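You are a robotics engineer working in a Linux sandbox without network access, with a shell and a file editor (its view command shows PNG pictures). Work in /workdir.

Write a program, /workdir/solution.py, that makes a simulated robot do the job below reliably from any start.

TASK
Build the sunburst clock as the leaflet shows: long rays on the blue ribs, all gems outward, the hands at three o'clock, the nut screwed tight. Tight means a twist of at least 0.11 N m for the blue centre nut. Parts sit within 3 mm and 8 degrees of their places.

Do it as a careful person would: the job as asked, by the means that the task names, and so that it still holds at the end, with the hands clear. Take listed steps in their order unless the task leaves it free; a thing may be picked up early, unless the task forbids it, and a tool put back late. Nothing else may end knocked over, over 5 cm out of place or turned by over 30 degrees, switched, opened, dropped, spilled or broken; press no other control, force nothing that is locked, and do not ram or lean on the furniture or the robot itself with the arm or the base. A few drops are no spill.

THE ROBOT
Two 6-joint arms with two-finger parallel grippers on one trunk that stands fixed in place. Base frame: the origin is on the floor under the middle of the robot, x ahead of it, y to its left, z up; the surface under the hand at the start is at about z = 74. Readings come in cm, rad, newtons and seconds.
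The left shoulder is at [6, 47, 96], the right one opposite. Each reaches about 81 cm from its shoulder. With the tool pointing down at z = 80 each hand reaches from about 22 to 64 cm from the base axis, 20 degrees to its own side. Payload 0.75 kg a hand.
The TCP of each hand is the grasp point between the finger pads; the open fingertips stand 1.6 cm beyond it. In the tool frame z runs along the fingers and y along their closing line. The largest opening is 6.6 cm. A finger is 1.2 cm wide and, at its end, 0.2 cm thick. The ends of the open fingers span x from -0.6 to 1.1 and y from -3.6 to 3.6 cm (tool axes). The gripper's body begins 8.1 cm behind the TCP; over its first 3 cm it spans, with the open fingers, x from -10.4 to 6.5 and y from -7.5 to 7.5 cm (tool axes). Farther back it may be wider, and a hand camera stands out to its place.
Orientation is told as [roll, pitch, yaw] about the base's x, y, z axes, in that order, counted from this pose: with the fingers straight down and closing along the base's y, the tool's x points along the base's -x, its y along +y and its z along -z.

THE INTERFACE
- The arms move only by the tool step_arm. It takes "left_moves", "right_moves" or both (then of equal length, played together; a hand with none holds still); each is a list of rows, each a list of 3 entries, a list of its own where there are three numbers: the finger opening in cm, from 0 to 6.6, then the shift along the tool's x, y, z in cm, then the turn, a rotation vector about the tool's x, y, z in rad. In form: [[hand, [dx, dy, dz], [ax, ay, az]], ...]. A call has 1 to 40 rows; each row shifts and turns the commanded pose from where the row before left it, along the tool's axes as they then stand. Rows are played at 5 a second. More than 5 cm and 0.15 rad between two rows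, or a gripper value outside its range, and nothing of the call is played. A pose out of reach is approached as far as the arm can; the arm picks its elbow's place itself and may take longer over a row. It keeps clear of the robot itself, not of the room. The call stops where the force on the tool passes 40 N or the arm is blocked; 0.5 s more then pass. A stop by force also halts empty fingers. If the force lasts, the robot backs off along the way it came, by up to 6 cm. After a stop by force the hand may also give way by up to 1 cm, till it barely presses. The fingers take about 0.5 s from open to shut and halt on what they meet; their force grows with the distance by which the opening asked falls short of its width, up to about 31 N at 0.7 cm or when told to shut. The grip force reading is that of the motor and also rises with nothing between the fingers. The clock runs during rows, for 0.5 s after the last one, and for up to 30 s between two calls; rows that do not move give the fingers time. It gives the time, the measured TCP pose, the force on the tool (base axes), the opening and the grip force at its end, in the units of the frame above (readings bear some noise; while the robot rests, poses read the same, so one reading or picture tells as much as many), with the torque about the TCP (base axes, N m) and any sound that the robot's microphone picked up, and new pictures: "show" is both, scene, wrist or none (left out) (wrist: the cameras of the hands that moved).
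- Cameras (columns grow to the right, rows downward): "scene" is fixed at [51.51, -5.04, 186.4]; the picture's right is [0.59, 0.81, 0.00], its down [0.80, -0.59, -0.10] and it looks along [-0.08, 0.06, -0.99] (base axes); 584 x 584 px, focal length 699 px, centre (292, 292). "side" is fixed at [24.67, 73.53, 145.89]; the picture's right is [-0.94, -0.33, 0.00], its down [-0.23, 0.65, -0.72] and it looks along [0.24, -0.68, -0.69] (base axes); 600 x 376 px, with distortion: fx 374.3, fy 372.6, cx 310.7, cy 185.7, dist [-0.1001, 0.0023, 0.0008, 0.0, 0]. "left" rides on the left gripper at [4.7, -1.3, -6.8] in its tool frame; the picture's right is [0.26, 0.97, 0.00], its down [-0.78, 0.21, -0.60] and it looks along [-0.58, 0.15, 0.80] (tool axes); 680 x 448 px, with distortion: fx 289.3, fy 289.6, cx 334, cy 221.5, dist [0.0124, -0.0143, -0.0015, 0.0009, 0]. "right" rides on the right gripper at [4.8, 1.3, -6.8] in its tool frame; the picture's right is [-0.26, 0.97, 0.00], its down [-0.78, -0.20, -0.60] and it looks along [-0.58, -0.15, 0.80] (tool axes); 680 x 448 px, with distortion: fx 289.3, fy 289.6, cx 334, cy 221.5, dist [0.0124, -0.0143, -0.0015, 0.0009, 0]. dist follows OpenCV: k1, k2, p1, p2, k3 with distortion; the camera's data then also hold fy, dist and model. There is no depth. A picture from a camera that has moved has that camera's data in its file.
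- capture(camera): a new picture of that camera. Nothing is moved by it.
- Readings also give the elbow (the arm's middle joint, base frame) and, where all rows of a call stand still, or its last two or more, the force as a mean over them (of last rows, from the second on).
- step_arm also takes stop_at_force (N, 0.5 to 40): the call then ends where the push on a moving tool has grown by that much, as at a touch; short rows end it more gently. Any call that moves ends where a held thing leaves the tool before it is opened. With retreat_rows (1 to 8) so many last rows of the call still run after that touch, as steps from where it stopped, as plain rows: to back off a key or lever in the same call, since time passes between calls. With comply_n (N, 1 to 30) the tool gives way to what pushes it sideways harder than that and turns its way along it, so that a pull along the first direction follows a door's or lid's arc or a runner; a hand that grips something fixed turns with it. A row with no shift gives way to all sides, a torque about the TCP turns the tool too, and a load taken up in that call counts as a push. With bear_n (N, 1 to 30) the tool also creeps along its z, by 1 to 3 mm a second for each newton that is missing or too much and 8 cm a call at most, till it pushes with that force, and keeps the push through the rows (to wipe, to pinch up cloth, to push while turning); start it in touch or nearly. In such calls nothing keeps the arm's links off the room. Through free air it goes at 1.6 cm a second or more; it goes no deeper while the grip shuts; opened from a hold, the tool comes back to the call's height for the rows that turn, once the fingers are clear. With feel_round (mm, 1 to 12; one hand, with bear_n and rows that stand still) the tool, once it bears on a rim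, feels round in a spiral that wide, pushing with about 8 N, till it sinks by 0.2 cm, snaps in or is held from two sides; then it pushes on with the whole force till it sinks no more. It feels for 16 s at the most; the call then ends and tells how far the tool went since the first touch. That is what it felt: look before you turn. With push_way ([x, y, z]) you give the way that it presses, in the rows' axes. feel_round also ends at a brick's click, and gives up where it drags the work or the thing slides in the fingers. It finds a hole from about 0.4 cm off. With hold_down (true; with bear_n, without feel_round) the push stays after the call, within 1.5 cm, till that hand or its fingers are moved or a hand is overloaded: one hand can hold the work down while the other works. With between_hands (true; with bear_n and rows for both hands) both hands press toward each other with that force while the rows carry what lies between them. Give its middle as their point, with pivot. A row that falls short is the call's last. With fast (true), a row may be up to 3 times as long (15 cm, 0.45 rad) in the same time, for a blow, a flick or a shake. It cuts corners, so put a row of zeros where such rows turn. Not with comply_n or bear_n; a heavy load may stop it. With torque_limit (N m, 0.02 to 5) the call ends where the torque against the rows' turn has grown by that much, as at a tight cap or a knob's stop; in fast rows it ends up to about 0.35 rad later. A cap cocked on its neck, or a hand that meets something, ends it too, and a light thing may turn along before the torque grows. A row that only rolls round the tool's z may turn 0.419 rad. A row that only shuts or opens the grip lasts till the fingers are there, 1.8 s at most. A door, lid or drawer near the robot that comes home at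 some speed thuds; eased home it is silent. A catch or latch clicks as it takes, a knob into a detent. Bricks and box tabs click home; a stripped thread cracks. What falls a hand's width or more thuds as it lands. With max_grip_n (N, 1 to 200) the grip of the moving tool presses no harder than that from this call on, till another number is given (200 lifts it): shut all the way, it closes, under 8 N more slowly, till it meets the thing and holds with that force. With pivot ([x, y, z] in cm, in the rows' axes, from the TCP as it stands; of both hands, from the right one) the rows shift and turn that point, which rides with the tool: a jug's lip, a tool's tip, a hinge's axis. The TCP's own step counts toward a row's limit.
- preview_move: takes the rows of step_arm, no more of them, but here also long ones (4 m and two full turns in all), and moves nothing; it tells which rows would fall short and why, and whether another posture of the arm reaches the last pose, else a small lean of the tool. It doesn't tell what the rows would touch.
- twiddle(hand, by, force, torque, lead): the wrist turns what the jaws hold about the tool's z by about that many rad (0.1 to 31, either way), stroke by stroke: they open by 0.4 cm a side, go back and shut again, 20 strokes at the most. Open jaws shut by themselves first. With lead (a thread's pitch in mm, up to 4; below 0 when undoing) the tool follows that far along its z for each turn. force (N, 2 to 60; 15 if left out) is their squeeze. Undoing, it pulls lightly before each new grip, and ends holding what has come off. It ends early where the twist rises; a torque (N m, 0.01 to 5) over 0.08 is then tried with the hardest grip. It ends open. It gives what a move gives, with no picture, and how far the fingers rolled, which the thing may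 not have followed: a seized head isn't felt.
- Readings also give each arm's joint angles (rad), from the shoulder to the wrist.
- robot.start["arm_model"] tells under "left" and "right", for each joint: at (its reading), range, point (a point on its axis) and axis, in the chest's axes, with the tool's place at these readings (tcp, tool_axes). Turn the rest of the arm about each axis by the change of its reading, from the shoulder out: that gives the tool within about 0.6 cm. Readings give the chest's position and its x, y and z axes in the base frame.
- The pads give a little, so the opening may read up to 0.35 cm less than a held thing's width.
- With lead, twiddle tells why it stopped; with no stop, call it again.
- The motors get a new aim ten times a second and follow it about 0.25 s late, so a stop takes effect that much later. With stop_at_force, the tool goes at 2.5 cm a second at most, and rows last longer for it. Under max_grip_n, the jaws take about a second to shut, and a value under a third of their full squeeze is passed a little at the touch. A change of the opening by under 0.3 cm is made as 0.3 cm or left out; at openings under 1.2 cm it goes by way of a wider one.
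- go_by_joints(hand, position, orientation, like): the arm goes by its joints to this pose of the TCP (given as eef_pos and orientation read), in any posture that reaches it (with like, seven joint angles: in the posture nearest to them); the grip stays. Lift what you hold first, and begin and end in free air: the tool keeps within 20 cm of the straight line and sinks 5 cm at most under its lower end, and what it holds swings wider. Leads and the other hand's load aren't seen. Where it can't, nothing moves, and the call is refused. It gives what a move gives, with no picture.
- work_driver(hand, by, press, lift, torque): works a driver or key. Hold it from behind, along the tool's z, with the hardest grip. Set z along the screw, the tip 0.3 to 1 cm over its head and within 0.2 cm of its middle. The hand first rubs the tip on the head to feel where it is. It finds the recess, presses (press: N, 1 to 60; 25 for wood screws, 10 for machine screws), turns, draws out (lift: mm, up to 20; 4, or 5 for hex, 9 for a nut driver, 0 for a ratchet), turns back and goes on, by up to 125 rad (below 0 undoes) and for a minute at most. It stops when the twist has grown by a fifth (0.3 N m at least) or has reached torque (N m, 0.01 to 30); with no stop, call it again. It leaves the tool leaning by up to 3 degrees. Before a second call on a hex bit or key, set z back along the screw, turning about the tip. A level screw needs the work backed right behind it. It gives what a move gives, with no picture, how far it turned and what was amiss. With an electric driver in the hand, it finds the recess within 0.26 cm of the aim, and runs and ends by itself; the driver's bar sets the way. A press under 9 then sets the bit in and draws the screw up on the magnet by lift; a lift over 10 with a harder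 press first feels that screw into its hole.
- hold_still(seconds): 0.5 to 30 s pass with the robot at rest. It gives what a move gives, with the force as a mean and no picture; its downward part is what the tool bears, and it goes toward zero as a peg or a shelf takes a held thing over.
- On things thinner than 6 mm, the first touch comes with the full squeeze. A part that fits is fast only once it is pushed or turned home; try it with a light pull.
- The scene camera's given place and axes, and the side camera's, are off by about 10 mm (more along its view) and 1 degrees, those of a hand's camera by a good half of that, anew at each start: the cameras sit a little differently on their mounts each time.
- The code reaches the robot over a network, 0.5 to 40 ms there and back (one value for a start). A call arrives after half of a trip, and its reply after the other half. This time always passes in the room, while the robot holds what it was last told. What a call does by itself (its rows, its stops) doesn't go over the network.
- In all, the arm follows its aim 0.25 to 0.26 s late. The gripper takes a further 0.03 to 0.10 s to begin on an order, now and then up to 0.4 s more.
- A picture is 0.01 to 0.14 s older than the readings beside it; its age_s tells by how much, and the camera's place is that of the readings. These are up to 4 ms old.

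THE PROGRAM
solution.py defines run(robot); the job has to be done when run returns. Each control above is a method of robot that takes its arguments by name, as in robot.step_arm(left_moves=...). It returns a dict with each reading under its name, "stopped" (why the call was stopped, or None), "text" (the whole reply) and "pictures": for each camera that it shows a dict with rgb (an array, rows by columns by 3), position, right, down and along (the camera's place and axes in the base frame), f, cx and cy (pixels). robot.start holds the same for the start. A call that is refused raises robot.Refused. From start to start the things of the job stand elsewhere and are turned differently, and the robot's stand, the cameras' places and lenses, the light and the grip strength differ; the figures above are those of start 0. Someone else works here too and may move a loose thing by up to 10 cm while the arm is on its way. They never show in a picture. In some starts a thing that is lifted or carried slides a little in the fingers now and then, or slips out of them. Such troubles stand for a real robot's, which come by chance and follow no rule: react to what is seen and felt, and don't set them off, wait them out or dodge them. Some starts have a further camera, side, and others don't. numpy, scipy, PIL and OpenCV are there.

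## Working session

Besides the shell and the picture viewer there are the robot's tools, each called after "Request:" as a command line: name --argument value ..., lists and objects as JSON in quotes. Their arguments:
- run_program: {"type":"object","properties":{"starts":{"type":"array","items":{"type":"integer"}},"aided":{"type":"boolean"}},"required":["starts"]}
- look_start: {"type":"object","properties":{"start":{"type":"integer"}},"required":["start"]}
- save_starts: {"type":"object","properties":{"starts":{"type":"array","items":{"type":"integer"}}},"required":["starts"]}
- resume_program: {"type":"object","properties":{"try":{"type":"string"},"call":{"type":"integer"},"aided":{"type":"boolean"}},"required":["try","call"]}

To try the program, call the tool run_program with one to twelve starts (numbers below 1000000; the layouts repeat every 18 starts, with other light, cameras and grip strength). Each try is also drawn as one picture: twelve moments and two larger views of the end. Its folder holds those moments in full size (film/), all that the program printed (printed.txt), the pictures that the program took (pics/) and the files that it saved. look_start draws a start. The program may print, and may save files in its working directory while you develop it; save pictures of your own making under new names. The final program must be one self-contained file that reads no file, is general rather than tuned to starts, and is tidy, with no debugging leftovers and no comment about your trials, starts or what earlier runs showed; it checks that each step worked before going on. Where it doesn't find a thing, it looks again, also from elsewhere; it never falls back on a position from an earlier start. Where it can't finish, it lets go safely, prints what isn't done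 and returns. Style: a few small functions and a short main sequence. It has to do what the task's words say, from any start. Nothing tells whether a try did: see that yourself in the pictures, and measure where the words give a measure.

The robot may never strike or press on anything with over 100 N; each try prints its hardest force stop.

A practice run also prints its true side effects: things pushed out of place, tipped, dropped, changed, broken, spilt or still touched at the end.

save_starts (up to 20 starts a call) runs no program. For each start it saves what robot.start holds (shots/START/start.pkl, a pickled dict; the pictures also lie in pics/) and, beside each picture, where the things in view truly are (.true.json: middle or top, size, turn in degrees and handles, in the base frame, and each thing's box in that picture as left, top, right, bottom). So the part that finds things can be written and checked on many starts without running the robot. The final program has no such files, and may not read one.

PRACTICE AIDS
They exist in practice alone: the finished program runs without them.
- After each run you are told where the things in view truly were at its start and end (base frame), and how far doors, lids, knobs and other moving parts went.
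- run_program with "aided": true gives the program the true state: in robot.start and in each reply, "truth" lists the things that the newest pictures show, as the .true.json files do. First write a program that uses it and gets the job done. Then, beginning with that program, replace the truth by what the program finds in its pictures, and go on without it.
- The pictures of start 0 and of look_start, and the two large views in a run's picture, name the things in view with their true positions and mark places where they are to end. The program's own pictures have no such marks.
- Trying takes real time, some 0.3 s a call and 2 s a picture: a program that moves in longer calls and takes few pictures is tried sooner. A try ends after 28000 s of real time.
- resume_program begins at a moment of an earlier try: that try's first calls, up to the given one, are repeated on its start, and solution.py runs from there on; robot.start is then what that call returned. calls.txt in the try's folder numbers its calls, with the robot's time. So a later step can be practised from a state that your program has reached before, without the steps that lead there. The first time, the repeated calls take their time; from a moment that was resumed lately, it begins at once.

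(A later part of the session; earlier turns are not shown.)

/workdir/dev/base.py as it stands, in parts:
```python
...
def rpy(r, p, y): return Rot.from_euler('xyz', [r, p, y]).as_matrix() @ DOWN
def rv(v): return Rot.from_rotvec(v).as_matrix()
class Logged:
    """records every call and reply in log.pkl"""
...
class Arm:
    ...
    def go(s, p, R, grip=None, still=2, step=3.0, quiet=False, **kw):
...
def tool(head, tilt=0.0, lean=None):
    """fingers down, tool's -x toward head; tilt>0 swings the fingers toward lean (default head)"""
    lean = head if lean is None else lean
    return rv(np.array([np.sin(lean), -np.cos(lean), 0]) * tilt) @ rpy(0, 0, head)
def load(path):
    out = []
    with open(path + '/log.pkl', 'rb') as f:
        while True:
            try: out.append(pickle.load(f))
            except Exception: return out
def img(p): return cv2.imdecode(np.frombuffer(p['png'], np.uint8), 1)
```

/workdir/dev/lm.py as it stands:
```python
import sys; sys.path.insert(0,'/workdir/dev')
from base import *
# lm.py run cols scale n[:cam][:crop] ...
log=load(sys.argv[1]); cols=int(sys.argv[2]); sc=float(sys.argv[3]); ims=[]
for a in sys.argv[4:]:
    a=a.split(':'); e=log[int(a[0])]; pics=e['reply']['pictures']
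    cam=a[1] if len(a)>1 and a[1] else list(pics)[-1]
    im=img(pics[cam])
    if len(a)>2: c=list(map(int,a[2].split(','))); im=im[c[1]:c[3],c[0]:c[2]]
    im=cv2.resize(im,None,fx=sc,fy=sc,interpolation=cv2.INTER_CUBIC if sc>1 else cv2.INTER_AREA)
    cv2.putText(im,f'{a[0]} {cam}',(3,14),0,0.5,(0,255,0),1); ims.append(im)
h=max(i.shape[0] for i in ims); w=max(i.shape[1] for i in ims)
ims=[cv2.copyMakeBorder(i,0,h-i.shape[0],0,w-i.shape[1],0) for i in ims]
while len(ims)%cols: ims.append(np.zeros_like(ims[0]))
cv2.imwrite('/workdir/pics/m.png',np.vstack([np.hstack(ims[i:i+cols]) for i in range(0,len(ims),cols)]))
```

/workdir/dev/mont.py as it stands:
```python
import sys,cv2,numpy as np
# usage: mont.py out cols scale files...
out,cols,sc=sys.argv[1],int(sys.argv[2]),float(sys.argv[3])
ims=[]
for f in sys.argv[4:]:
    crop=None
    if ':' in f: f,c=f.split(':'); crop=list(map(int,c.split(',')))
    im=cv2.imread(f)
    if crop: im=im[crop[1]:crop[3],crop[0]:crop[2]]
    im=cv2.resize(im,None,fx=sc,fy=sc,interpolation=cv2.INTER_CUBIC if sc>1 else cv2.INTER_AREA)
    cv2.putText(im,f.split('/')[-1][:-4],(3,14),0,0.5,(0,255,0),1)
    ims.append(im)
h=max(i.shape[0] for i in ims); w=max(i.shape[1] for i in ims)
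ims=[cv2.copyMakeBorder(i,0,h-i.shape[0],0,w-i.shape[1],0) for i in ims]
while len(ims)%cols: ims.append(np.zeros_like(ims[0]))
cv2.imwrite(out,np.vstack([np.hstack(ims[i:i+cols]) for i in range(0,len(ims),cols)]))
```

View /workdir/pics/m.png

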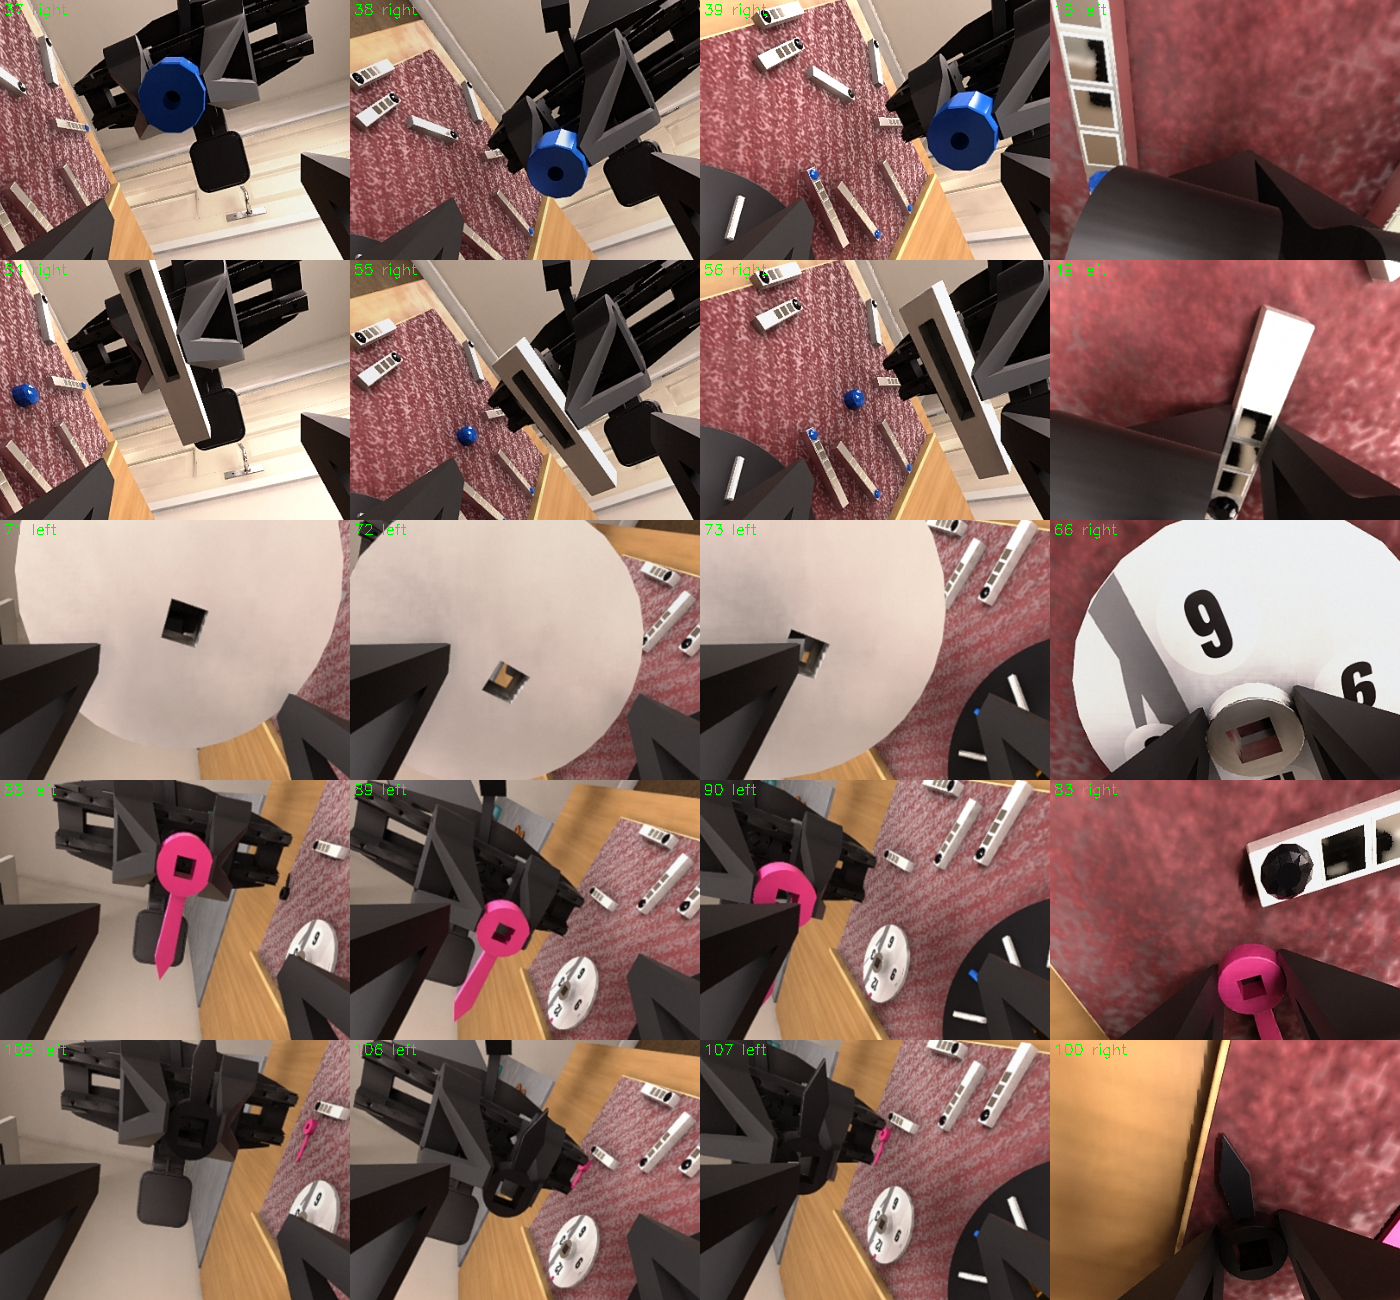

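```bash
cd /workdir; python3 - <<'E'
import sys; sys.path.insert(0,'/workdir/dev')
from base import *
log=load('/workdir/runs/004_start0')
a=img(log[56]['reply']['pictures']['right'])[10:230,330:480]
b=img(log[54]['reply']['pictures']['right'])[0:220,250:400]
c=cv2.imread('runs/002_start0/pics/008_right.png')
g=lambda x:(255*(x/255.)**0.6).astype(np.uint8)
up=lambda x:cv2.resize(x,None,fx=3,fy=3,interpolation=cv2.INTER_CUBIC)
cv2.imwrite('pics/m.png',np.hstack([up(g(a)),up(g(b)),up(g(c[100:320,350:470])),up(g(c[20:240,470:630]))]))
E
```

```text
(no output)
```

View /workdir/pics/m.png

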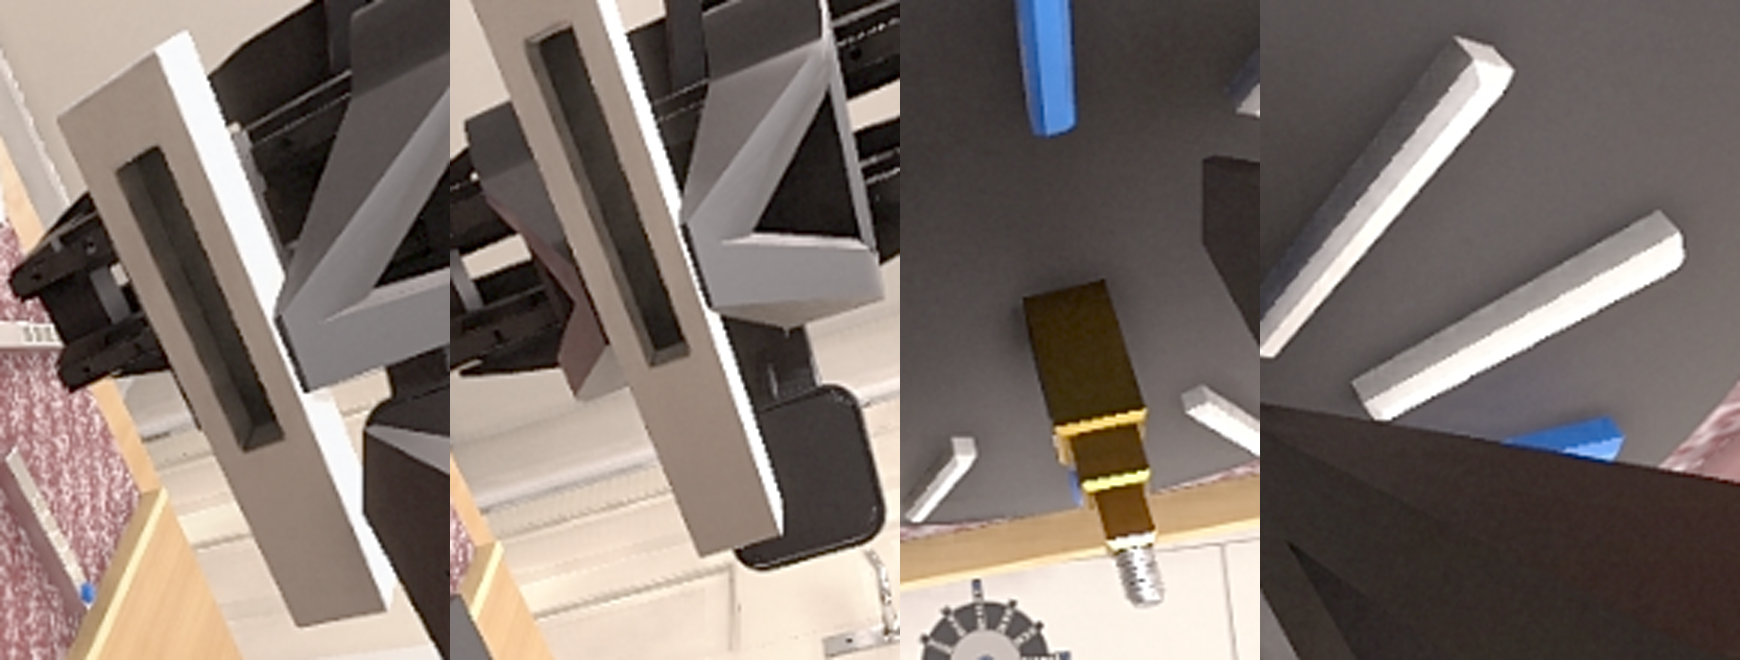

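```bash
cd /workdir; cat dev/base.py > solution.py; cat >> solution.py <<'E'
def run(robot):
    robot = Logged(robot); t0 = time.time()
    L, Rr = Arm(robot, 'left'), Arm(robot, 'right')
    mh = [t for t in robot.start['truth'] if t['name'] == 'minute hand'][0]['centre']
    C = np.array([mh[0] - 0.6, mh[1] + 37.2, 77])
    rng = np.random.default_rng(1)
    park = {L: [30, 40, 100], Rr: [30, -40, 100]}
    for a in (L, Rr): a.go(park[a], tool(0), quiet=True)
    robot.capture(camera='scene')
    for a in (L, Rr):
        S = np.array([6, 47 if a is L else -47, 96])
        for g in (4.0, 1.5, 6.6):
            a.go(a.cp, a.cR, grip=g, still=2, show='wrist', quiet=True)
        poses = []
        for i in range(20000):
            head = rng.uniform(-2.6, 2.6); tilt = rng.uniform(0, 0.7); lean = rng.uniform(-np.pi, np.pi)
            az = np.arctan2(C[1] - S[1], C[0] - S[0])
            R = tool(az + head, tilt, lean)
            p = C + [rng.uniform(-25, 25), rng.uniform(-25, 25), rng.uniform(8, 18)]
            w = p - 20 * R[:, 2]
            cam = p + R @ [4.7, 0, -6.8]; d = R.T @ (C - cam); dist = np.linalg.norm(d); d /= dist
            ang = np.degrees(np.arctan2(-d[0], d[2]))
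            if np.linalg.norm(w - S) < 59.5 and 14 < ang < 32 and abs(d[1]) < 0.2 and dist < 32 and p[0] < C[0] + 6 and R[:, 2] @ [np.cos(az), np.sin(az), 0] > -0.3:
                poses.append((head, p, R, az + head, tilt, lean))
            if len(poses) == 14: break
        poses.sort(key=lambda x: x[0])
        h = 0
        for head, p, R, hd, tilt, lean in poses:
            while abs(hd - h) > 2:
                h += np.sign(hd - h) * 1.5; a.go(a.cp, tool(h), quiet=True, still=0)
            h = hd
            a.go(p, R, show='wrist', quiet=True, still=1)
        a.go(np.array(a.cp) * [1, 1, 0] + [0, 0, 98], a.cR, quiet=True, still=0)
        a.go(park[a], tool(h / 2), quiet=True, still=0); a.go(park[a], tool(0), quiet=True, still=0)
    print('wall', time.time() - t0, t0)
E
```

```text
(no output)
```

Request:
run_program --starts '[0,3,4,12]' --aided true

```text
start 0: the program ran to its end; ended at 82 s after 44 calls; force stops 0; side effects: none; picture: runs/005_start0/film.png
truly, at the start (base frame, cm): long ray middle [46.2, 37.0, 75.8], turned -25.0 degrees; short ray middle [38.8, -34.0, 75.8], turned -179.0 degrees; short ray middle [28.7, -31.2, 75.8], turned -2.0 degrees; long ray middle [53.8, 28.5, 75.8], turned -91.0 degrees; short ray middle [33.3, -23.9, 75.8], turned -99.0 degrees; short ray middle [31.1, -18.0, 75.8], turned -92.0 degrees; long ray middle [53.8, 23.5, 75.8], turned -90.0 degrees; short ray middle [37.3, 40.6, 75.8], turned 51.0 degrees; short ray middle [36.4, 27.1, 75.8], turned -44.0 degrees; long ray middle [46.6, 14.0, 75.8], turned 76.0 degrees; short ray middle [27.7, 25.0, 75.8], turned -180.0 degrees; short ray middle [31.1, 21.5, 75.8], turned 2.0 degrees; clock dial middle [52.3, -27.2, 75.7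], turned -84.0 degrees; hour hand middle [46.1, -43.3, 75.4], turned 123.0 degrees; minute hand middle [44.2, -38.5, 75.4], turned -90.0 degrees; blue centre nut middle [43.5, 25.5, 76.1], turned -90.0 degrees
truly, at the end (base frame, cm): long ray middle [46.2, 37.0, 75.8], turned -25.0 degrees; short ray middle [38.8, -34.0, 75.8], turned -179.0 degrees; short ray middle [28.7, -31.2, 75.8], turned -2.0 degrees; long ray middle [53.8, 28.5, 75.8], turned -91.0 degrees; short ray middle [33.3, -23.9, 75.8], turned -99.0 degrees; short ray middle [31.1, -18.0, 75.8], turned -92.0 degrees; long ray middle [53.8, 23.5, 75.8], turned -90.0 degrees; short ray middle [37.3, 40.6, 75.8], turned 51.0 degrees; short ray middle [36.4, 27.1, 75.8], turned -44.0 degrees; long ray middle [46.6, 14.0, 75.8], turned 76.0 degrees; short ray middle [27.7, 25.0, 75.8], turned -180.0 degrees; short ray middle [31.1, 21.5, 75.8], turned 2.0 degrees; clock dial middle [52.3, -27.2, 75.7], turned -84.0 degrees; hour hand middle [46.1, -43.3, 75.4], turned 123.0 degrees; minute hand middle [44.2, -38.5, 75.4], turned -90.0 degrees; blue centre nut middle [43.5, 25.5, 76.1], turned -90.0 degrees
wall 123.08409881591797 1798301197.3484836

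start 3: the program ran to its end; ended at 82 s after 44 calls; force stops 0; side effects: none; picture: runs/005_start3/film.png
truly, at the start (base frame, cm): long ray middle [54.9, 43.2, 75.5], turned 134.0 degrees; short ray middle [34.9, -36.1, 75.8], turned -102.0 degrees; short ray middle [34.1, -31.0, 75.8], turned -98.0 degrees; long ray middle [58.6, 32.8, 75.8], turned 102.0 degrees; short ray middle [34.4, -24.3, 75.8], turned 20.0 degrees; short ray middle [43.4, -20.9, 75.8], turned -155.0 degrees; long ray middle [58.8, 23.5, 75.8], turned -90.0 degrees; short ray middle [42.2, 36.0, 75.8], turned 32.0 degrees; short ray middle [36.0, 27.5, 75.8], turned -95.0 degrees; long ray middle [60.0, 17.2, 75.8], turned -125.0 degrees; short ray middle [47.5, 21.9, 75.8], turned 85.0 degrees; short ray middle [32.1, 16.1, 75.7], turned -41.0 degrees; clock dial middle [53.9, -20.5, 75.7], turned 1.0 degrees; hour hand middle [61.3, -36.3, 75.4], turned 168.0 degrees; minute hand middle [49.2, -38.5, 75.4], turned -90.0 degrees; blue centre nut middle [49.0, 30.5, 76.1], turned 67.0 degrees
truly, at the end (base frame, cm): long ray middle [54.9, 43.2, 75.5], turned 134.0 degrees; short ray middle [34.9, -36.1, 75.8], turned -102.0 degrees; short ray middle [34.1, -31.0, 75.8], turned -98.0 degrees; long ray middle [58.6, 32.8, 75.8], turned 102.0 degrees; short ray middle [34.4, -24.3, 75.8], turned 20.0 degrees; short ray middle [43.4, -20.9, 75.8], turned -155.0 degrees; long ray middle [58.8, 23.5, 75.8], turned -90.0 degrees; short ray middle [42.2, 36.0, 75.8], turned 32.0 degrees; short ray middle [36.0, 27.5, 75.8], turned -95.0 degrees; long ray middle [60.0, 17.2, 75.8], turned -125.0 degrees; short ray middle [47.5, 21.9, 75.8], turned 85.0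 degrees; short ray middle [32.1, 16.1, 75.7], turned -41.0 degrees; clock dial middle [53.9, -20.5, 75.7], turned 1.0 degrees; hour hand middle [61.3, -36.3, 75.4], turned 168.0 degrees; minute hand middle [49.2, -38.5, 75.4], turned -90.0 degrees; blue centre nut middle [49.0, 30.5, 76.1], turned 67.0 degrees
wall 122.2981162071228 1798301199.3457117

start 4: the program ran to its end; ended at 81 s after 44 calls; force stops 0; side effects: none; picture: runs/005_start4/film.png
truly, at the start (base frame, cm): long ray middle [61.9, 29.1, 75.8], turned 91.0 degrees; short ray middle [43.4, -48.5, 75.8], turned -80.0 degrees; short ray middle [49.1, -42.9, 75.8], turned 103.0 degrees; long ray middle [63.8, 18.5, 75.8], turned -91.0 degrees; short ray middle [36.9, -37.7, 75.6], turned -69.0 degrees; short ray middle [39.5, -29.8, 75.8], turned 100.0 degrees; long ray middle [63.8, 13.5, 75.8], turned -90.0 degrees; short ray middle [37.1, 27.6, 75.7], turned 62.0 degrees; short ray middle [44.5, 18.5, 75.8], turned -91.0 degrees; long ray middle [58.4, 3.5, 75.8], turned -83.0 degrees; short ray middle [37.9, 10.9, 75.8], turned -15.0 degrees; short ray middle [39.6, 1.9, 75.8], turned 93.0 degrees; clock dial middle [61.0, -37.0, 75.7], turned -84.0 degrees; hour hand middle [63.3, -50.5, 75.4], turned 86.0 degrees; minute hand middle [54.2, -48.5, 75.4], turned -90.0 degrees; blue centre nut middle [53.9, 18.6, 76.1], turned 91.0 degrees
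truly, at the end (base frame, cm): long ray middle [61.9, 29.1, 75.8], turned 91.0 degrees; short ray middle [43.4, -48.5, 75.8], turned -80.0 degrees; short ray middle [49.1, -42.9, 75.8], turned 103.0 degrees; long ray middle [63.8, 18.5, 75.8], turned -91.0 degrees; short ray middle [36.9, -37.7, 75.6], turned -69.0 degrees; short ray middle [39.5, -29.8, 75.8], turned 100.0 degrees; long ray middle [63.8, 13.5, 75.8], turned -90.0 degrees; short ray middle [37.1, 27.6, 75.7], turned 62.0 degrees; short ray middle [44.5, 18.5, 75.8], turned -91.0 degrees; long ray middle [58.4, 3.5, 75.8], turned -83.0 degrees; short ray middle [37.9, 10.9, 75.8], turned -15.0 degrees; short ray middle [39.6, 1.9, 75.8], turned 93.0 degrees; clock dial middle [61.0, -37.0, 75.7], turned -84.0 degrees; hour hand middle [63.3, -50.5, 75.4], turned 86.0 degrees; minute hand middle [54.2, -48.5, 75.4], turned -90.0 degrees; blue centre nut middle [53.9, 18.6, 76.1], turned 91.0 degrees
wall 121.643479347229 1798301199.2751853

start 12: the program ran to its end; ended at 84 s after 44 calls; force stops 0; side effects: none; picture: runs/005_start12/film.png
truly, at the start (base frame, cm): long ray middle [53.2, 40.3, 75.8], turned 157.0 degrees; short ray middle [32.5, -31.3, 75.8], turned -120.0 degrees; short ray middle [33.9, -25.6, 75.8], turned -75.0 degrees; long ray middle [56.2, 32.8, 75.8], turned -84.0 degrees; short ray middle [32.3, -21.5, 75.8], turned -90.0 degrees; short ray middle [40.9, -15.7, 75.8], turned -25.0 degrees; long ray middle [58.8, 28.5, 75.8], turned -90.0 degrees; short ray middle [40.4, 48.3, 75.5], turned 141.0 degrees; short ray middle [41.3, 34.0, 75.8], turned 72.0 degrees; long ray middle [57.5, 21.6, 75.8], turned -27.0 degrees; short ray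 middle [37.2, 27.8, 75.8], turned -67.0 degrees; short ray middle [39.6, 23.5, 75.8], turned -90.0 degrees; clock dial middle [52.8, -22.0, 75.7], turned -7.0 degrees; hour hand middle [56.6, -39.3, 75.4], turned 145.0 degrees; minute hand middle [49.2, -33.5, 75.4], turned -90.0 degrees; blue centre nut middle [44.9, 28.1, 76.1], turned -131.0 degrees
truly, at the end (base frame, cm): long ray middle [53.2, 40.3, 75.8], turned 157.0 degrees; short ray middle [32.5, -31.3, 75.8], turned -120.0 degrees; short ray middle [33.9, -25.6, 75.8], turned -75.0 degrees; long ray middle [56.2, 32.8, 75.8], turned -84.0 degrees; short ray middle [32.3, -21.5, 75.8], turned -90.0 degrees; short ray middle [40.9, -15.7, 75.8], turned -25.0 degrees; long ray middle [58.8, 28.5, 75.8], turned -90.0 degrees; short ray middle [40.4, 48.3, 75.5], turned 141.0 degrees; short ray middle [41.3, 34.0, 75.8], turned 72.0 degrees; long ray middle [57.5, 21.6, 75.8], turned -27.0 degrees; short ray middle [37.2, 27.8, 75.8], turned -67.0 degrees; short ray middle [39.6, 23.5, 75.8], turned -90.0 degrees; clock dial middle [52.8, -22.0, 75.7], turned -7.0 degrees; hour hand middle [56.6, -39.3, 75.4], turned 145.0 degrees; minute hand middle [49.2, -33.5, 75.4], turned -90.0 degrees; blue centre nut middle [44.9, 28.1, 76.1], turned -131.0 degrees
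wall 121.24839210510254 1798301196.925313
```

```bash
cd /workdir; tail -qn1 runs/00[5-8]*/printed.txt
```

```text
wall 123.08409881591797 1798301197.3484836
wall 121.24839210510254 1798301196.925313
wall 122.2981162071228 1798301199.3457117
wall 121.643479347229 1798301199.2751853
```

```bash
cd /workdir
python3 - <<'E'
import sys; sys.path.insert(0,'/workdir/dev')
from base import *
for s in (0,3,4,12):
    log=load(f'/workdir/runs/005_start{s}')
    print(s,[(e['n']) for e in log if e['reply']['pictures']])
E
python3 dev/lm.py runs/005_start3 4 0.5 11 12 13 14 15 16 17 18 30 31 32 33 34 35 36 37
```

```text
0 [0, 3, 4, 5, 6, 8, 9, 10, 11, 12, 13, 14, 15, 16, 17, 18, 19, 20, 21, 25, 26, 27, 28, 29, 30, 31, 32, 33, 34, 35, 36, 37, 38, 39, 40, 41]
3 [0, 3, 4, 5, 6, 8, 9, 10, 11, 12, 13, 14, 15, 16, 17, 18, 19, 20, 21, 25, 26, 27, 28, 29, 30, 31, 32, 33, 34, 35, 36, 37, 38, 39, 40, 41]
4 [0, 3, 4, 5, 6, 8, 9, 10, 11, 12, 13, 14, 15, 16, 17, 18, 19, 20, 21, 25, 26, 27, 28, 29, 30, 31, 32, 33, 34, 35, 36, 37, 38, 39, 40, 41]
12 [0, 3, 4, 5, 6, 8, 9, 10, 11, 12, 13, 14, 15, 16, 17, 18, 19, 20, 21, 25, 26, 27, 28, 29, 30, 31, 32, 33, 34, 35, 36, 37, 38, 39, 40, 41]
```

View /workdir/pics/m.png

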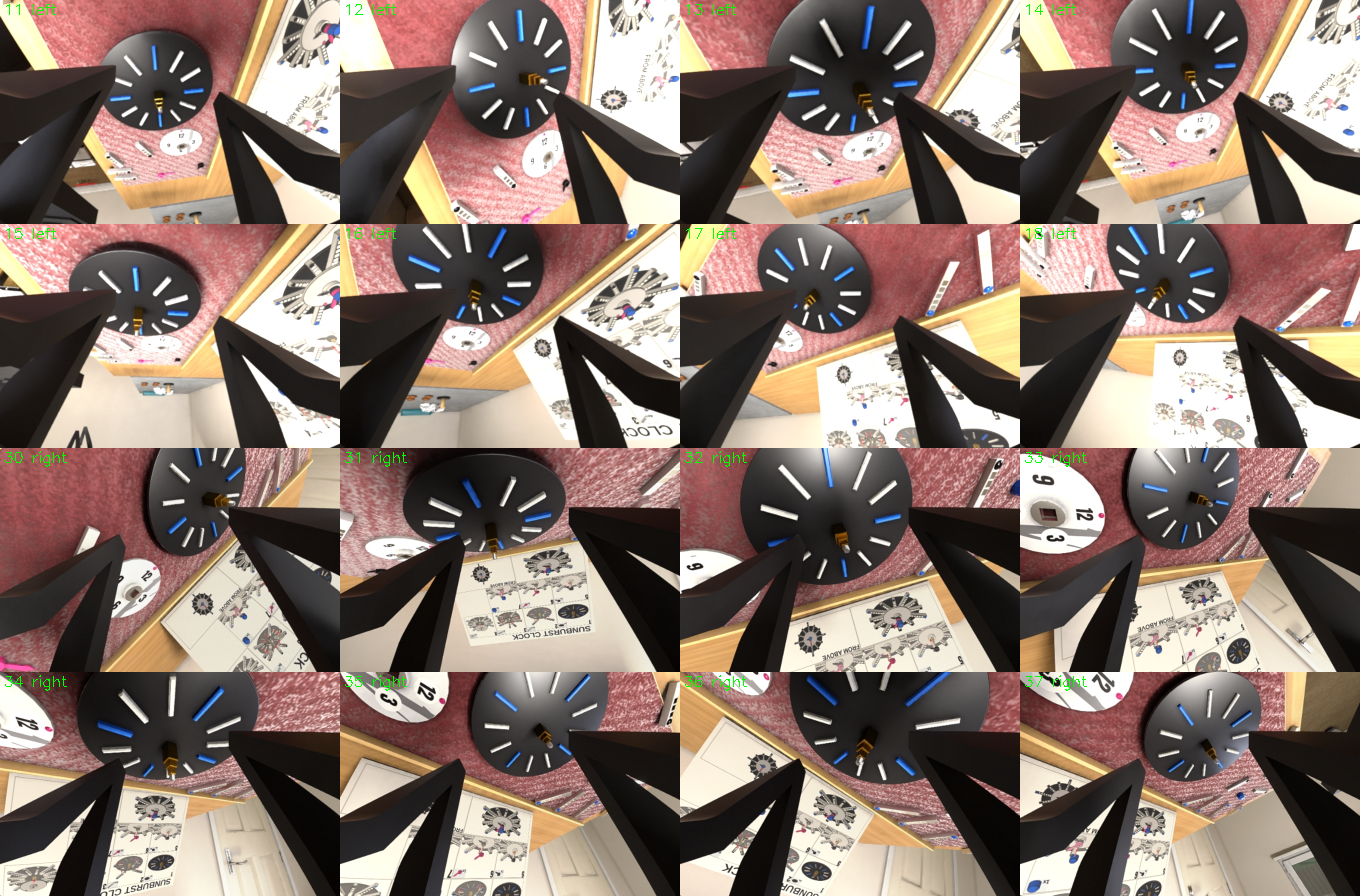

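```bash
cd /workdir; cat > dev/vis.py <<'E'
import sys; sys.path.insert(0,'/workdir/dev')
from base import *
from scipy.optimize import least_squares
from scipy.ndimage import map_coordinates
def T(R=np.eye(3), p=(0,0,0)):
    M=np.eye(4); M[:3,:3]=R; M[:3,3]=p; return M
def ap(M,P): return np.asarray(P,float)@M[:3,:3].T+M[:3,3]
def tw(x): return T(rv(x[3:6]),x[:3])
inv=np.linalg.inv
class View:
    def __init__(s,p):
        im=img(p) if 'png' in p else p['rgb'][:,:,::-1].copy()
        s.f,s.c=p['f'],np.array([p['cx'],p['cy']])
        if 'dist' in p:
            K=np.array([[s.f,0,s.c[0]],[0,p['fy'],s.c[1]],[0,0,1]]); K2=K.copy(); K2[1,1]=s.f
            m1,m2=cv2.initUndistortRectifyMap(K,np.array(p['dist']),None,K2,im.shape[1::-1],cv2.CV_32FC1)
            im=cv2.remap(im,m1,m2,cv2.INTER_CUBIC,borderMode=cv2.BORDER_REPLICATE)
        s.im=im
        R=np.array([p['right'],p['down'],p['along']]).T; u,_,v=np.linalg.svd(R)
        s.pose=T(u@v,p['position'])
    def px(s,Pc): return Pc[...,:2]/Pc[...,2:]*s.f+s.c
    def proj(s,P,pose=None): return s.px(ap(inv(s.pose if pose is None else pose),P))
    def ray(s,uv): uv=np.asarray(uv,float); return np.concatenate([(uv-s.c)/s.f,np.ones(uv.shape[:-1]+(1,))],-1)
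    def hit(s,uv,z,pose=None):
        M=s.pose if pose is None else pose
        d=s.ray(uv)@M[:3,:3].T; return M[:3,3]+d*((z-M[2,3])/d[...,2])[...,None]
    def ortho(s,c,half,res,z,pose=None,im=None):
        g=np.arange(-half,half+1e-6,res); X,Y=np.meshgrid(c[0]+g,c[1]+g,indexing='ij')
        uv=s.proj(np.stack([X,Y,X*0+z],-1),pose).astype(np.float32)
        return cv2.remap(s.im if im is None else im,uv[...,0],uv[...,1],cv2.INTER_LINEAR)
def toolpose(r,side): return T(rpy(*r[side+'_orientation']),r[side+'_eef_pos'])
E
cat > dev/ortho1.py <<'E'
from vis import *
ims=[]
for s,n in ((3,32),(3,13),(0,33),(4,33)):
    log=load(f'/workdir/runs/005_start{s}')
    mh=[t for t in log[0]['reply']['truth'] if t['name']=='minute hand'][0]['centre']
    C=np.array([mh[0]-0.6,mh[1]+37.2])
    v=View(list(log[n]['reply']['pictures'].values())[0])
    o=v.ortho(C,12,0.06,76.3)
    for k in range(0,401,100): cv2.line(o,(k,0),(k,400),(0,255,0),1); cv2.line(o,(0,k),(400,k),(0,255,0),1)
    ims.append(o)
cv2.imwrite('/workdir/pics/m.png',np.hstack(ims))
E
cd dev; python3 ortho1.py
```

```text
(no output)
```

View /workdir/pics/m.png

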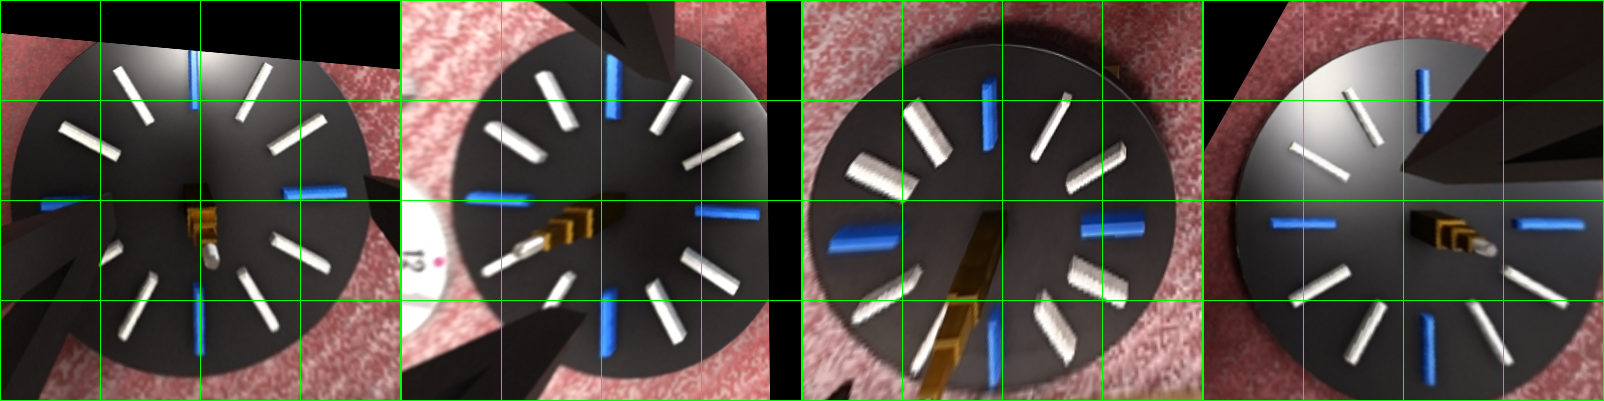

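```bash
cd /workdir/dev; cat > geo.py <<'E'
from vis import *
def rib_verts(g):
    r0,r1,w,h1,h2,hip=g['r0'],g['r1'],g['w'],g['h1'],g['h2'],g['hip']
    V=[[x,y,z] for x in (r0,r1) for y in (-w,w) for z in (0,h1)]+[[x,y,h2] for x in (r0+hip,r1-hip) for y in (-g['rw'],g['rw'])]
    return np.array([np.array(V)@rv([0,0,k*np.pi/6]).T for k in range(12)])
G=dict(r0=5.1,r1=8.9,w=0.22,h1=0.35,h2=0.6,hip=0.15,rw=0.03,R=10.5)
def samples(v,M,V,step=5):
    """M: object->camera. returns (piece,i,j,t), px, normal"""
    out=[]
    for k,P in enumerate(V):
        Pc=ap(M,P)
        if Pc[:,2].min()<1: continue
        uv=v.px(Pc); h=cv2.convexHull(uv.astype(np.float32),returnPoints=False)[:,0]; c=uv.mean(0)
        for i,j in zip(h,np.roll(h,-1)):
            d=uv[j]-uv[i]; L=np.linalg.norm(d)
            if L<2.5: continue
            n=np.array([d[1],-d[0]])/L
            if n@(uv[i]-c)<0:n=-n
            m=max(1,int(L/step))
            for t in (np.arange(m)+.5)/m: out.append((k,i,j,t,*n))
    return np.array(out)
def pts(V,S):
    k,i,j=S[:,:3].astype(int).T; return V[k,i]*(1-S[:,3:4])+V[k,j]*S[:,3:4]
def search(gray,uv,n,reach,thr):
    s=np.arange(-reach-1,reach+1.01,0.5); q=uv[:,None]+n[:,None]*s[None,:,None]
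    prof=map_coordinates(gray,[q[...,1],q[...,0]],order=1,mode='constant',cval=np.nan)
    d=np.nan_to_num(prof[:,:-2]-prof[:,2:]); s=s[1:-1]
    sc=d*np.exp(-0.3*(s/reach)**2); i=np.clip(sc.argmax(1),1,len(s)-2); r=np.arange(len(i))
    a,b,c=d[r,i-1],d[r,i],d[r,i+1]
    off=s[i]+0.25*np.clip((a-c)/np.minimum(a-2*b+c,-1e-6),-1,1)
    return off,(b>thr)&(b>=a)&(b>=c)
def coarse(v,C):
    b=v.im[...,0].astype(np.float32); th=cv2.morphologyEx(cv2.GaussianBlur(b,(0,0),1),cv2.MORPH_TOPHAT,np.ones((25,25)))
    op=cv2.GaussianBlur(b,(0,0),1)-th
    m=((th>50)&(op<120)).astype(np.uint8)
    n,lab,st,cen=cv2.connectedComponentsWithStats(m); cen=cen[1:][st[1:,4]>40]
    W=v.hit(cen,76.6)[:,:2]-C[:2]; ang=np.arange(12)*np.pi/6; Rr=7.1*np.c_[np.cos(ang),np.sin(ang)]
    best=None
    for dx in np.arange(-4,4,.25):
        for dy in np.arange(-4,4,.25):
            d=np.linalg.norm(W[None]-Rr[:,None]-[dx,dy],axis=2).min(1); sc=np.exp(-d**2/1.0).sum()
            if best is None or sc>best[0]: best=(sc,dx,dy)
    M=inv(v.pose)@T(p=[C[0]+best[1],C[1]+best[2],76.3]); P=np.c_[Rr,np.full(12,.3)]
    for it in range(4):
        uv=v.px(ap(M,P)); D=np.linalg.norm(uv[:,None]-cen[None],axis=2); j=D.argmin(1); ok=D.min(1)<(20 if it<2 else 8)
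        x=least_squares(lambda x:np.r_[(v.px(ap(M@tw(x),P[ok]))-cen[j[ok]]).ravel(),x[:3]*.5,x[3:]*10],np.zeros(6),loss='soft_l1').x; M=M@tw(x)
    return M,ok.sum()
def refine(v,M,V,reaches=(6,4,2.5,2)):
    g=v.gray
    for reach in reaches:
        S=samples(v,M,V); P=pts(V,S); n=S[:,4:]; uv=v.px(ap(M,P)); off,ok=search(g,uv,n,reach,0.12)
        tgt=(uv*n).sum(1)+off
        f=lambda x:((v.px(ap(M@tw(x),P[ok]))*n[ok]).sum(1)+x[6]-tgt[ok])
        r=least_squares(f,np.zeros(7),loss='cauchy',f_scale=0.5); M=M@tw(r.x)
    return M,S[ok],tgt[ok],r.x[6],np.median(abs(r.fun)),ok.mean()
if __name__=='__main__':
    data=[]
    for s in (0,3,4,12):
        log=load(f'/workdir/runs/005_start{s}')
        mh=[t for t in log[0]['reply']['truth'] if t['name']=='minute hand'][0]['centre']
        C=np.array([mh[0]-0.6,mh[1]+37.2])
        for n in list(range(8,22))+list(range(28,42)):
            side,p=list(log[n]['reply']['pictures'].items())[0]; v=View(p)
            v.gray=cv2.GaussianBlur(np.log(v.im[...,0].astype(np.float32)+60),(0,0),0.7)
            M,k=coarse(v,C)
            if k<7: continue
            data.append(dict(s=s,n=n,side=side,v=v,M=M,r=log[n]['reply'],C=C))
    print(len(data))
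    keys=['r1','w','h1','h2','hip']
    for it in range(5):
        V=rib_verts(G); res=[]
        for d in data:
            d['M'],d['S'],d['tgt'],d['b'],d['med'],d['frac']=refine(d['v'],d['M'],V,(6,4,2.5,2) if it==0 else (2,))
        good=[d for d in data if d['med']<0.6 and d['frac']>0.5]
        # Gauss-Newton with poses eliminated
        H=np.zeros((5,5)); b=np.zeros(5)
        for d in good:
            v,S=d['v'],d['S']
            def f(x):
                g=dict(G); g.update({k:G[k]+x[7+i] for i,k in enumerate(keys)}); g['r0']=14-g['r1']
                return (v.px(ap(d['M']@tw(x),pts(rib_verts(g),S)))*S[:,4:]).sum(1)+d['b']+x[6]-d['tgt']
            r0=f(np.zeros(12)); J=np.array([(f(np.eye(12)[i]*1e-4)-r0)/1e-4 for i in range(12)]).T
            w=1/(1+(r0/.5)**2); A=J.T@(J*w[:,None]); g_=J.T@(w*r0); K=A[7:,:7]@inv(A[:7,:7])
            H+=A[7:,7:]-K@A[:7,7:]; b+=g_[7:]-K@g_[:7]
        dx=-np.linalg.solve(H,b)
        for i,k in enumerate(keys): G[k]+=1.3*dx[i]
        G['r0']=14-G['r1']
        print(len(good),{k:round(x,3) for k,x in G.items()},np.mean([d['med'] for d in good]),np.mean([d['b'] for d in good]))
    for d in data: d['pose']=d['v'].pose; del d['v'].gray
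    pickle.dump((G,good),open('geo.pkl','wb'))
E
time python3 geo.py
```

```text
108
82 {'r0': np.float64(5.144), 'r1': np.float64(8.856), 'w': np.float64(0.224), 'h1': np.float64(0.362), 'h2': np.float64(0.607), 'hip': np.float64(0.195), 'rw': 0.03, 'R': 10.5} 0.20599275024557315 0.41032399252118257
87 {'r0': np.float64(5.162), 'r1': np.float64(8.838), 'w': np.float64(0.227), 'h1': np.float64(0.37), 'h2': np.float64(0.609), 'hip': np.float64(0.184), 'rw': 0.03, 'R': 10.5} 0.20483970975460275 0.36100713572860305
88 {'r0': np.float64(5.169), 'r1': np.float64(8.831), 'w': np.float64(0.231), 'h1': np.float64(0.39), 'h2': np.float64(0.628), 'hip': np.float64(0.173), 'rw': 0.03, 'R': 10.5} 0.1964581191535797 0.36080738261149675
90 {'r0': np.float64(5.169), 'r1': np.float64(8.831), 'w': np.float64(0.232), 'h1': np.float64(0.41), 'h2': np.float64(0.645), 'hip': np.float64(0.172), 'rw': 0.03, 'R': 10.5} 0.1892634873967895 0.3378965926122964
92 {'r0': np.float64(5.168), 'r1': np.float64(8.832), 'w': np.float64(0.234), 'h1': np.float64(0.419), 'h2': np.float64(0.655), 'hip': np.float64(0.172), 'rw': 0.03, 'R': 10.5} 0.18264736394245484 0.3125931077337742
real	0m18.979s
user	0m18.981s
sys	0m0.872s
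```

```bash
cd /workdir/dev; cat > kin.py <<'E'
from vis import *
JS=[0,1,3,4,5,6]
class Kin:
    def __init__(s,start,side):
        m=start['arm_model'][side]; s.q0=np.array(m['at'])[JS]; s.pt=np.array(m['point'])[JS]+start['chest position']
        s.ax=np.array(m['axis'])[JS]; s.ax/=np.linalg.norm(s.ax,axis=1)[:,None]
        u,_,v=np.linalg.svd(np.array(m['tool_axes']).T); s.M0=T(u@v,np.array(m['tcp'])+start['chest position'])
    def fk(s,q,full=False):
        M=np.eye(4); P=[];A=[]
        for p,a,d in zip(s.pt,s.ax,q-s.q0):
            P.append(ap(M,p)); A.append(M[:3,:3]@a); R=rv(a*d); M=M@T(R,p-R@p)
        M=M@s.M0
        return (M,np.array(P),np.array(A)) if full else M
    def jac(s,q):
        M,P,A=s.fk(q,True); return M,np.vstack([np.cross(A,M[:3,3]-P).T,A.T])
    def ik(s,M,q):
        for i in range(8):
            N,J=s.jac(q); e=np.r_[M[:3,3]-N[:3,3],Rot.from_matrix(M[:3,:3]@N[:3,:3].T).as_rotvec()]
            q=q+np.linalg.solve(J,e)
        return q
def diff(A,B): return np.r_[A[:3,3]-B[:3,3],Rot.from_matrix(A[:3,:3]@B[:3,:3].T).as_rotvec()]
E
cat > cal.py <<'E'
from kin import *
np.set_printoptions(precision=2,suppress=True,linewidth=200)
G,data=pickle.load(open('geo.pkl','rb'))
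for s in (0,3,4,12):
  start=load(f'/workdir/runs/005_start{s}')[0]['reply']
  for side in ('left','right'):
    D=[d for d in data if d['s']==s and d['side']==side]; K=Kin(start,side)
    for d in D:
        d['tool']=toolpose(d['r'],side); q=np.array(d['r'][side+'_joint angles'])[JS]
        d['q']=K.ik(d['tool'],q); d['dq']=d['q']-q; d['X']=inv(d['tool'])@d['pose']
    print(s,side,len(D),'fk mismatch mrad',abs(np.array([d['dq'] for d in D])).max(0)*1000)
    def res(x,mode):
        out=[]
        for d in D:
            M,P,A=K.fk(d['q'],True); q=d['q']+x[10:16]
            if mode>0:
                com=M[:3,3]-12*M[:3,2]
                tq=np.array([A[j]@np.cross(com-P[j],[0,0,-1]) for j in range(6)])/50
                q=q+tq*x[16:22]
            cam=K.fk(q)@d['X']@tw(x[:6])
            Mo=d['M'].copy(); Mo[:3,3]*=1+x[9]
            e=diff(cam@Mo,T(p=np.r_[d['C'],76.3]+x[6:9]))
            out.append(np.r_[e[:3],e[3:]*20])
        return np.r_[np.ravel(out),x[:3]*.1,x[3:6]*5,x[10:22]*.5]
    for mode in (0,1):
        r=least_squares(res,np.zeros(22),args=(mode,),loss='soft_l1',f_scale=0.1); e=r.fun[:6*len(D)].reshape(-1,6)
        print('  rms mm',10*e[:,:3].std(0),'deg',np.degrees(e[:,3:].std(0)/20),'cam',r.x[:3],np.degrees(r.x[3:6]),'C',r.x[6:9],'sc %.3f'%r.x[9],'\n      off',np.degrees(r.x[10:16]),'sag',np.degrees(r.x[16:22]))
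E
python3 cal.py
```

```text
0 left 13 fk mismatch mrad [1.99 2.56 3.58 2.72 2.52 1.47]
  rms mm [0.23 0.25 0.4 ] deg [0.17 0.1  0.04] cam [-0.39  0.68 -0.49] [0.01 0.47 0.42] C [-0.   -0.14  0.84] sc -0.030 
      off [ 0.24  0.03  0.18 -1.34 -0.15 -2.09] sag [0. 0. 0. 0. 0. 0.]
  rms mm [0.23 0.26 0.41] deg [0.16 0.09 0.04] cam [-0.4   0.62 -0.38] [0.04 0.48 0.42] C [ 0.02 -0.17  0.7 ] sc -0.031 
      off [ 0.24  0.27 -0.17 -1.34 -0.19 -2.09] sag [ 0.   -0.18  0.52  1.17  0.69  0.02]
0 right 13 fk mismatch mrad [1.42 3.24 5.85 7.22 2.19 6.89]
  rms mm [0.35 0.17 1.04] deg [0.14 0.17 0.17] cam [-0.66 -0.23 -0.39] [-0.54  0.08  0.16] C [ 0.03 -0.2   1.28] sc -0.028 
      off [ 0.18 -0.4   0.06 -0.33 -0.54  1.5 ] sag [0. 0. 0. 0. 0. 0.]
  rms mm [0.25 0.18 1.07] deg [0.12 0.17 0.16] cam [-0.65 -0.26 -0.34] [-0.55  0.08  0.14] C [ 0.1  -0.16  1.13] sc -0.030 
      off [ 0.14  0.42 -0.74 -0.3  -0.63  1.46] sag [ 0.   -0.59  1.2  -0.44 -1.26  0.  ]
3 left 7 fk mismatch mrad [0.75 2.92 3.78 0.89 2.93 1.18]
  rms mm [0.24 0.15 0.72] deg [0.17 0.07 0.02] cam [-0.16  0.22  0.12] [-0.32  0.74  0.52] C [ 0.89 -0.42  0.69] sc -0.020 
      off [-0.51  0.39 -0.35  1.69 -2.29  1.24] sag [0. 0. 0. 0. 0. 0.]
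  rms mm [0.28 0.16 0.53] deg [0.18 0.07 0.01] cam [-0.17  0.22  0.13] [-0.32  0.74  0.53] C [ 0.69 -0.36  0.9 ] sc -0.020 
      off [-0.39 -1.27 -1.19  1.62 -2.23  1.37] sag [ 0.    1.04  2.19  1.19 -2.52 -0.  ]
3 right 12 fk mismatch mrad [1.46 5.2  9.55 1.95 5.66 3.04]
  rms mm [0.36 0.26 1.01] deg [0.13 0.17 0.08] cam [-0.32  0.55  0.61] [ 0.   -0.28 -0.13] C [0.07 0.32 0.94] sc -0.028 
      off [-0.   -0.09 -0.06  1.69 -1.52  0.69] sag [0. 0. 0. 0. 0. 0.]
  rms mm [0.42 0.23 0.98] deg [0.14 0.13 0.09] cam [-0.33  0.52  0.63] [-0.06 -0.26 -0.11] C [-0.08  0.18  1.06] sc -0.030 
      off [-0.01 -0.24 -1.25  1.74 -1.51  0.65] sag [ 0.   -0.26  2.87  1.92 -1.96 -0.01]
4 left 13 fk mismatch mrad [1.61 1.74 3.88 2.88 3.32 2.99]
  rms mm [0.13 0.2  0.19] deg [0.06 0.04 0.04] cam [-0.52 -0.66  0.33] [0.32 0.26 0.3 ] C [0.01 0.45 0.78] sc -0.028 
      off [ 1.18  0.39 -0.11 -4.38  0.05 -2.67] sag [0. 0. 0. 0. 0. 0.]
  rms mm [0.12 0.19 0.17] deg [0.05 0.04 0.04] cam [-0.52 -0.67  0.33] [0.32 0.26 0.3 ] C [-0.03  0.46  0.81] sc -0.028 
      off [ 1.2   0.27 -0.29 -4.39  0.12 -2.63] sag [-0.    0.01  0.48  0.89 -1.08 -0.05]
4 right 11 fk mismatch mrad [1.48 1.69 2.77 1.72 1.85 2.88]
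  rms mm [0.46 0.39 0.82] deg [0.29 0.24 0.13] cam [ 0.34 -0.57 -0.17] [0.02 0.15 0.06] C [-0.81  0.05  1.39] sc -0.017 
      off [-0.16 -0.56  0.21  1.38  1.72 -0.83] sag [0. 0. 0. 0. 0. 0.]
  rms mm [0.34 0.43 0.81] deg [0.26 0.23 0.12] cam [ 0.34 -0.54 -0.13] [0.04 0.1  0.02] C [-0.8  -0.01  1.45] sc -0.019 
      off [-0.25 -0.11  1.32  1.44  1.79 -0.94] sag [ 0.   -0.52 -1.72 -0.04 -2.67 -0.02]
12 left 14 fk mismatch mrad [1.88 2.04 3.65 1.5  2.43 2.35]
  rms mm [0.34 0.26 1.02] deg [0.93 0.14 0.13] cam [ 0.4  -0.2   0.53] [-0.13  0.07 -0.08] C [ 0.45 -0.42  0.6 ] sc -0.026 
      off [-1.23  0.13  0.17  3.01 -0.8   3.44] sag [0. 0. 0. 0. 0. 0.]
  rms mm [0.33 0.25 0.91] deg [0.94 0.14 0.12] cam [ 0.41 -0.16  0.44] [-0.12  0.06 -0.08] C [ 0.38 -0.38  0.81] sc -0.025 
      off [-1.21 -1.02  1.24  3.01 -0.74  3.46] sag [-0.    0.86 -1.53  0.01  1.43 -0.04]
12 right 9 fk mismatch mrad [1.79 3.18 4.56 3.   2.65 2.54]
  rms mm [0.23 0.28 0.97] deg [0.25 0.2  0.16] cam [ 0.07 -0.44  0.38] [ 0.15 -0.39 -0.38] C [0.   0.28 1.16] sc -0.027 
      off [-1.13 -0.33 -0.04  4.16 -0.55 -6.82] sag [0. 0. 0. 0. 0. 0.]
  rms mm [0.31 0.24 0.91] deg [0.23 0.2  0.16] cam [ 0.07 -0.35  0.26] [ 0.17 -0.4  -0.38] C [0.   0.24 1.33] sc -0.026 
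      off [-1.14 -0.73  0.5   4.13 -0.47 -6.81] sag [-0.    0.37 -1.   -1.54 -0.28 -0.01]
```

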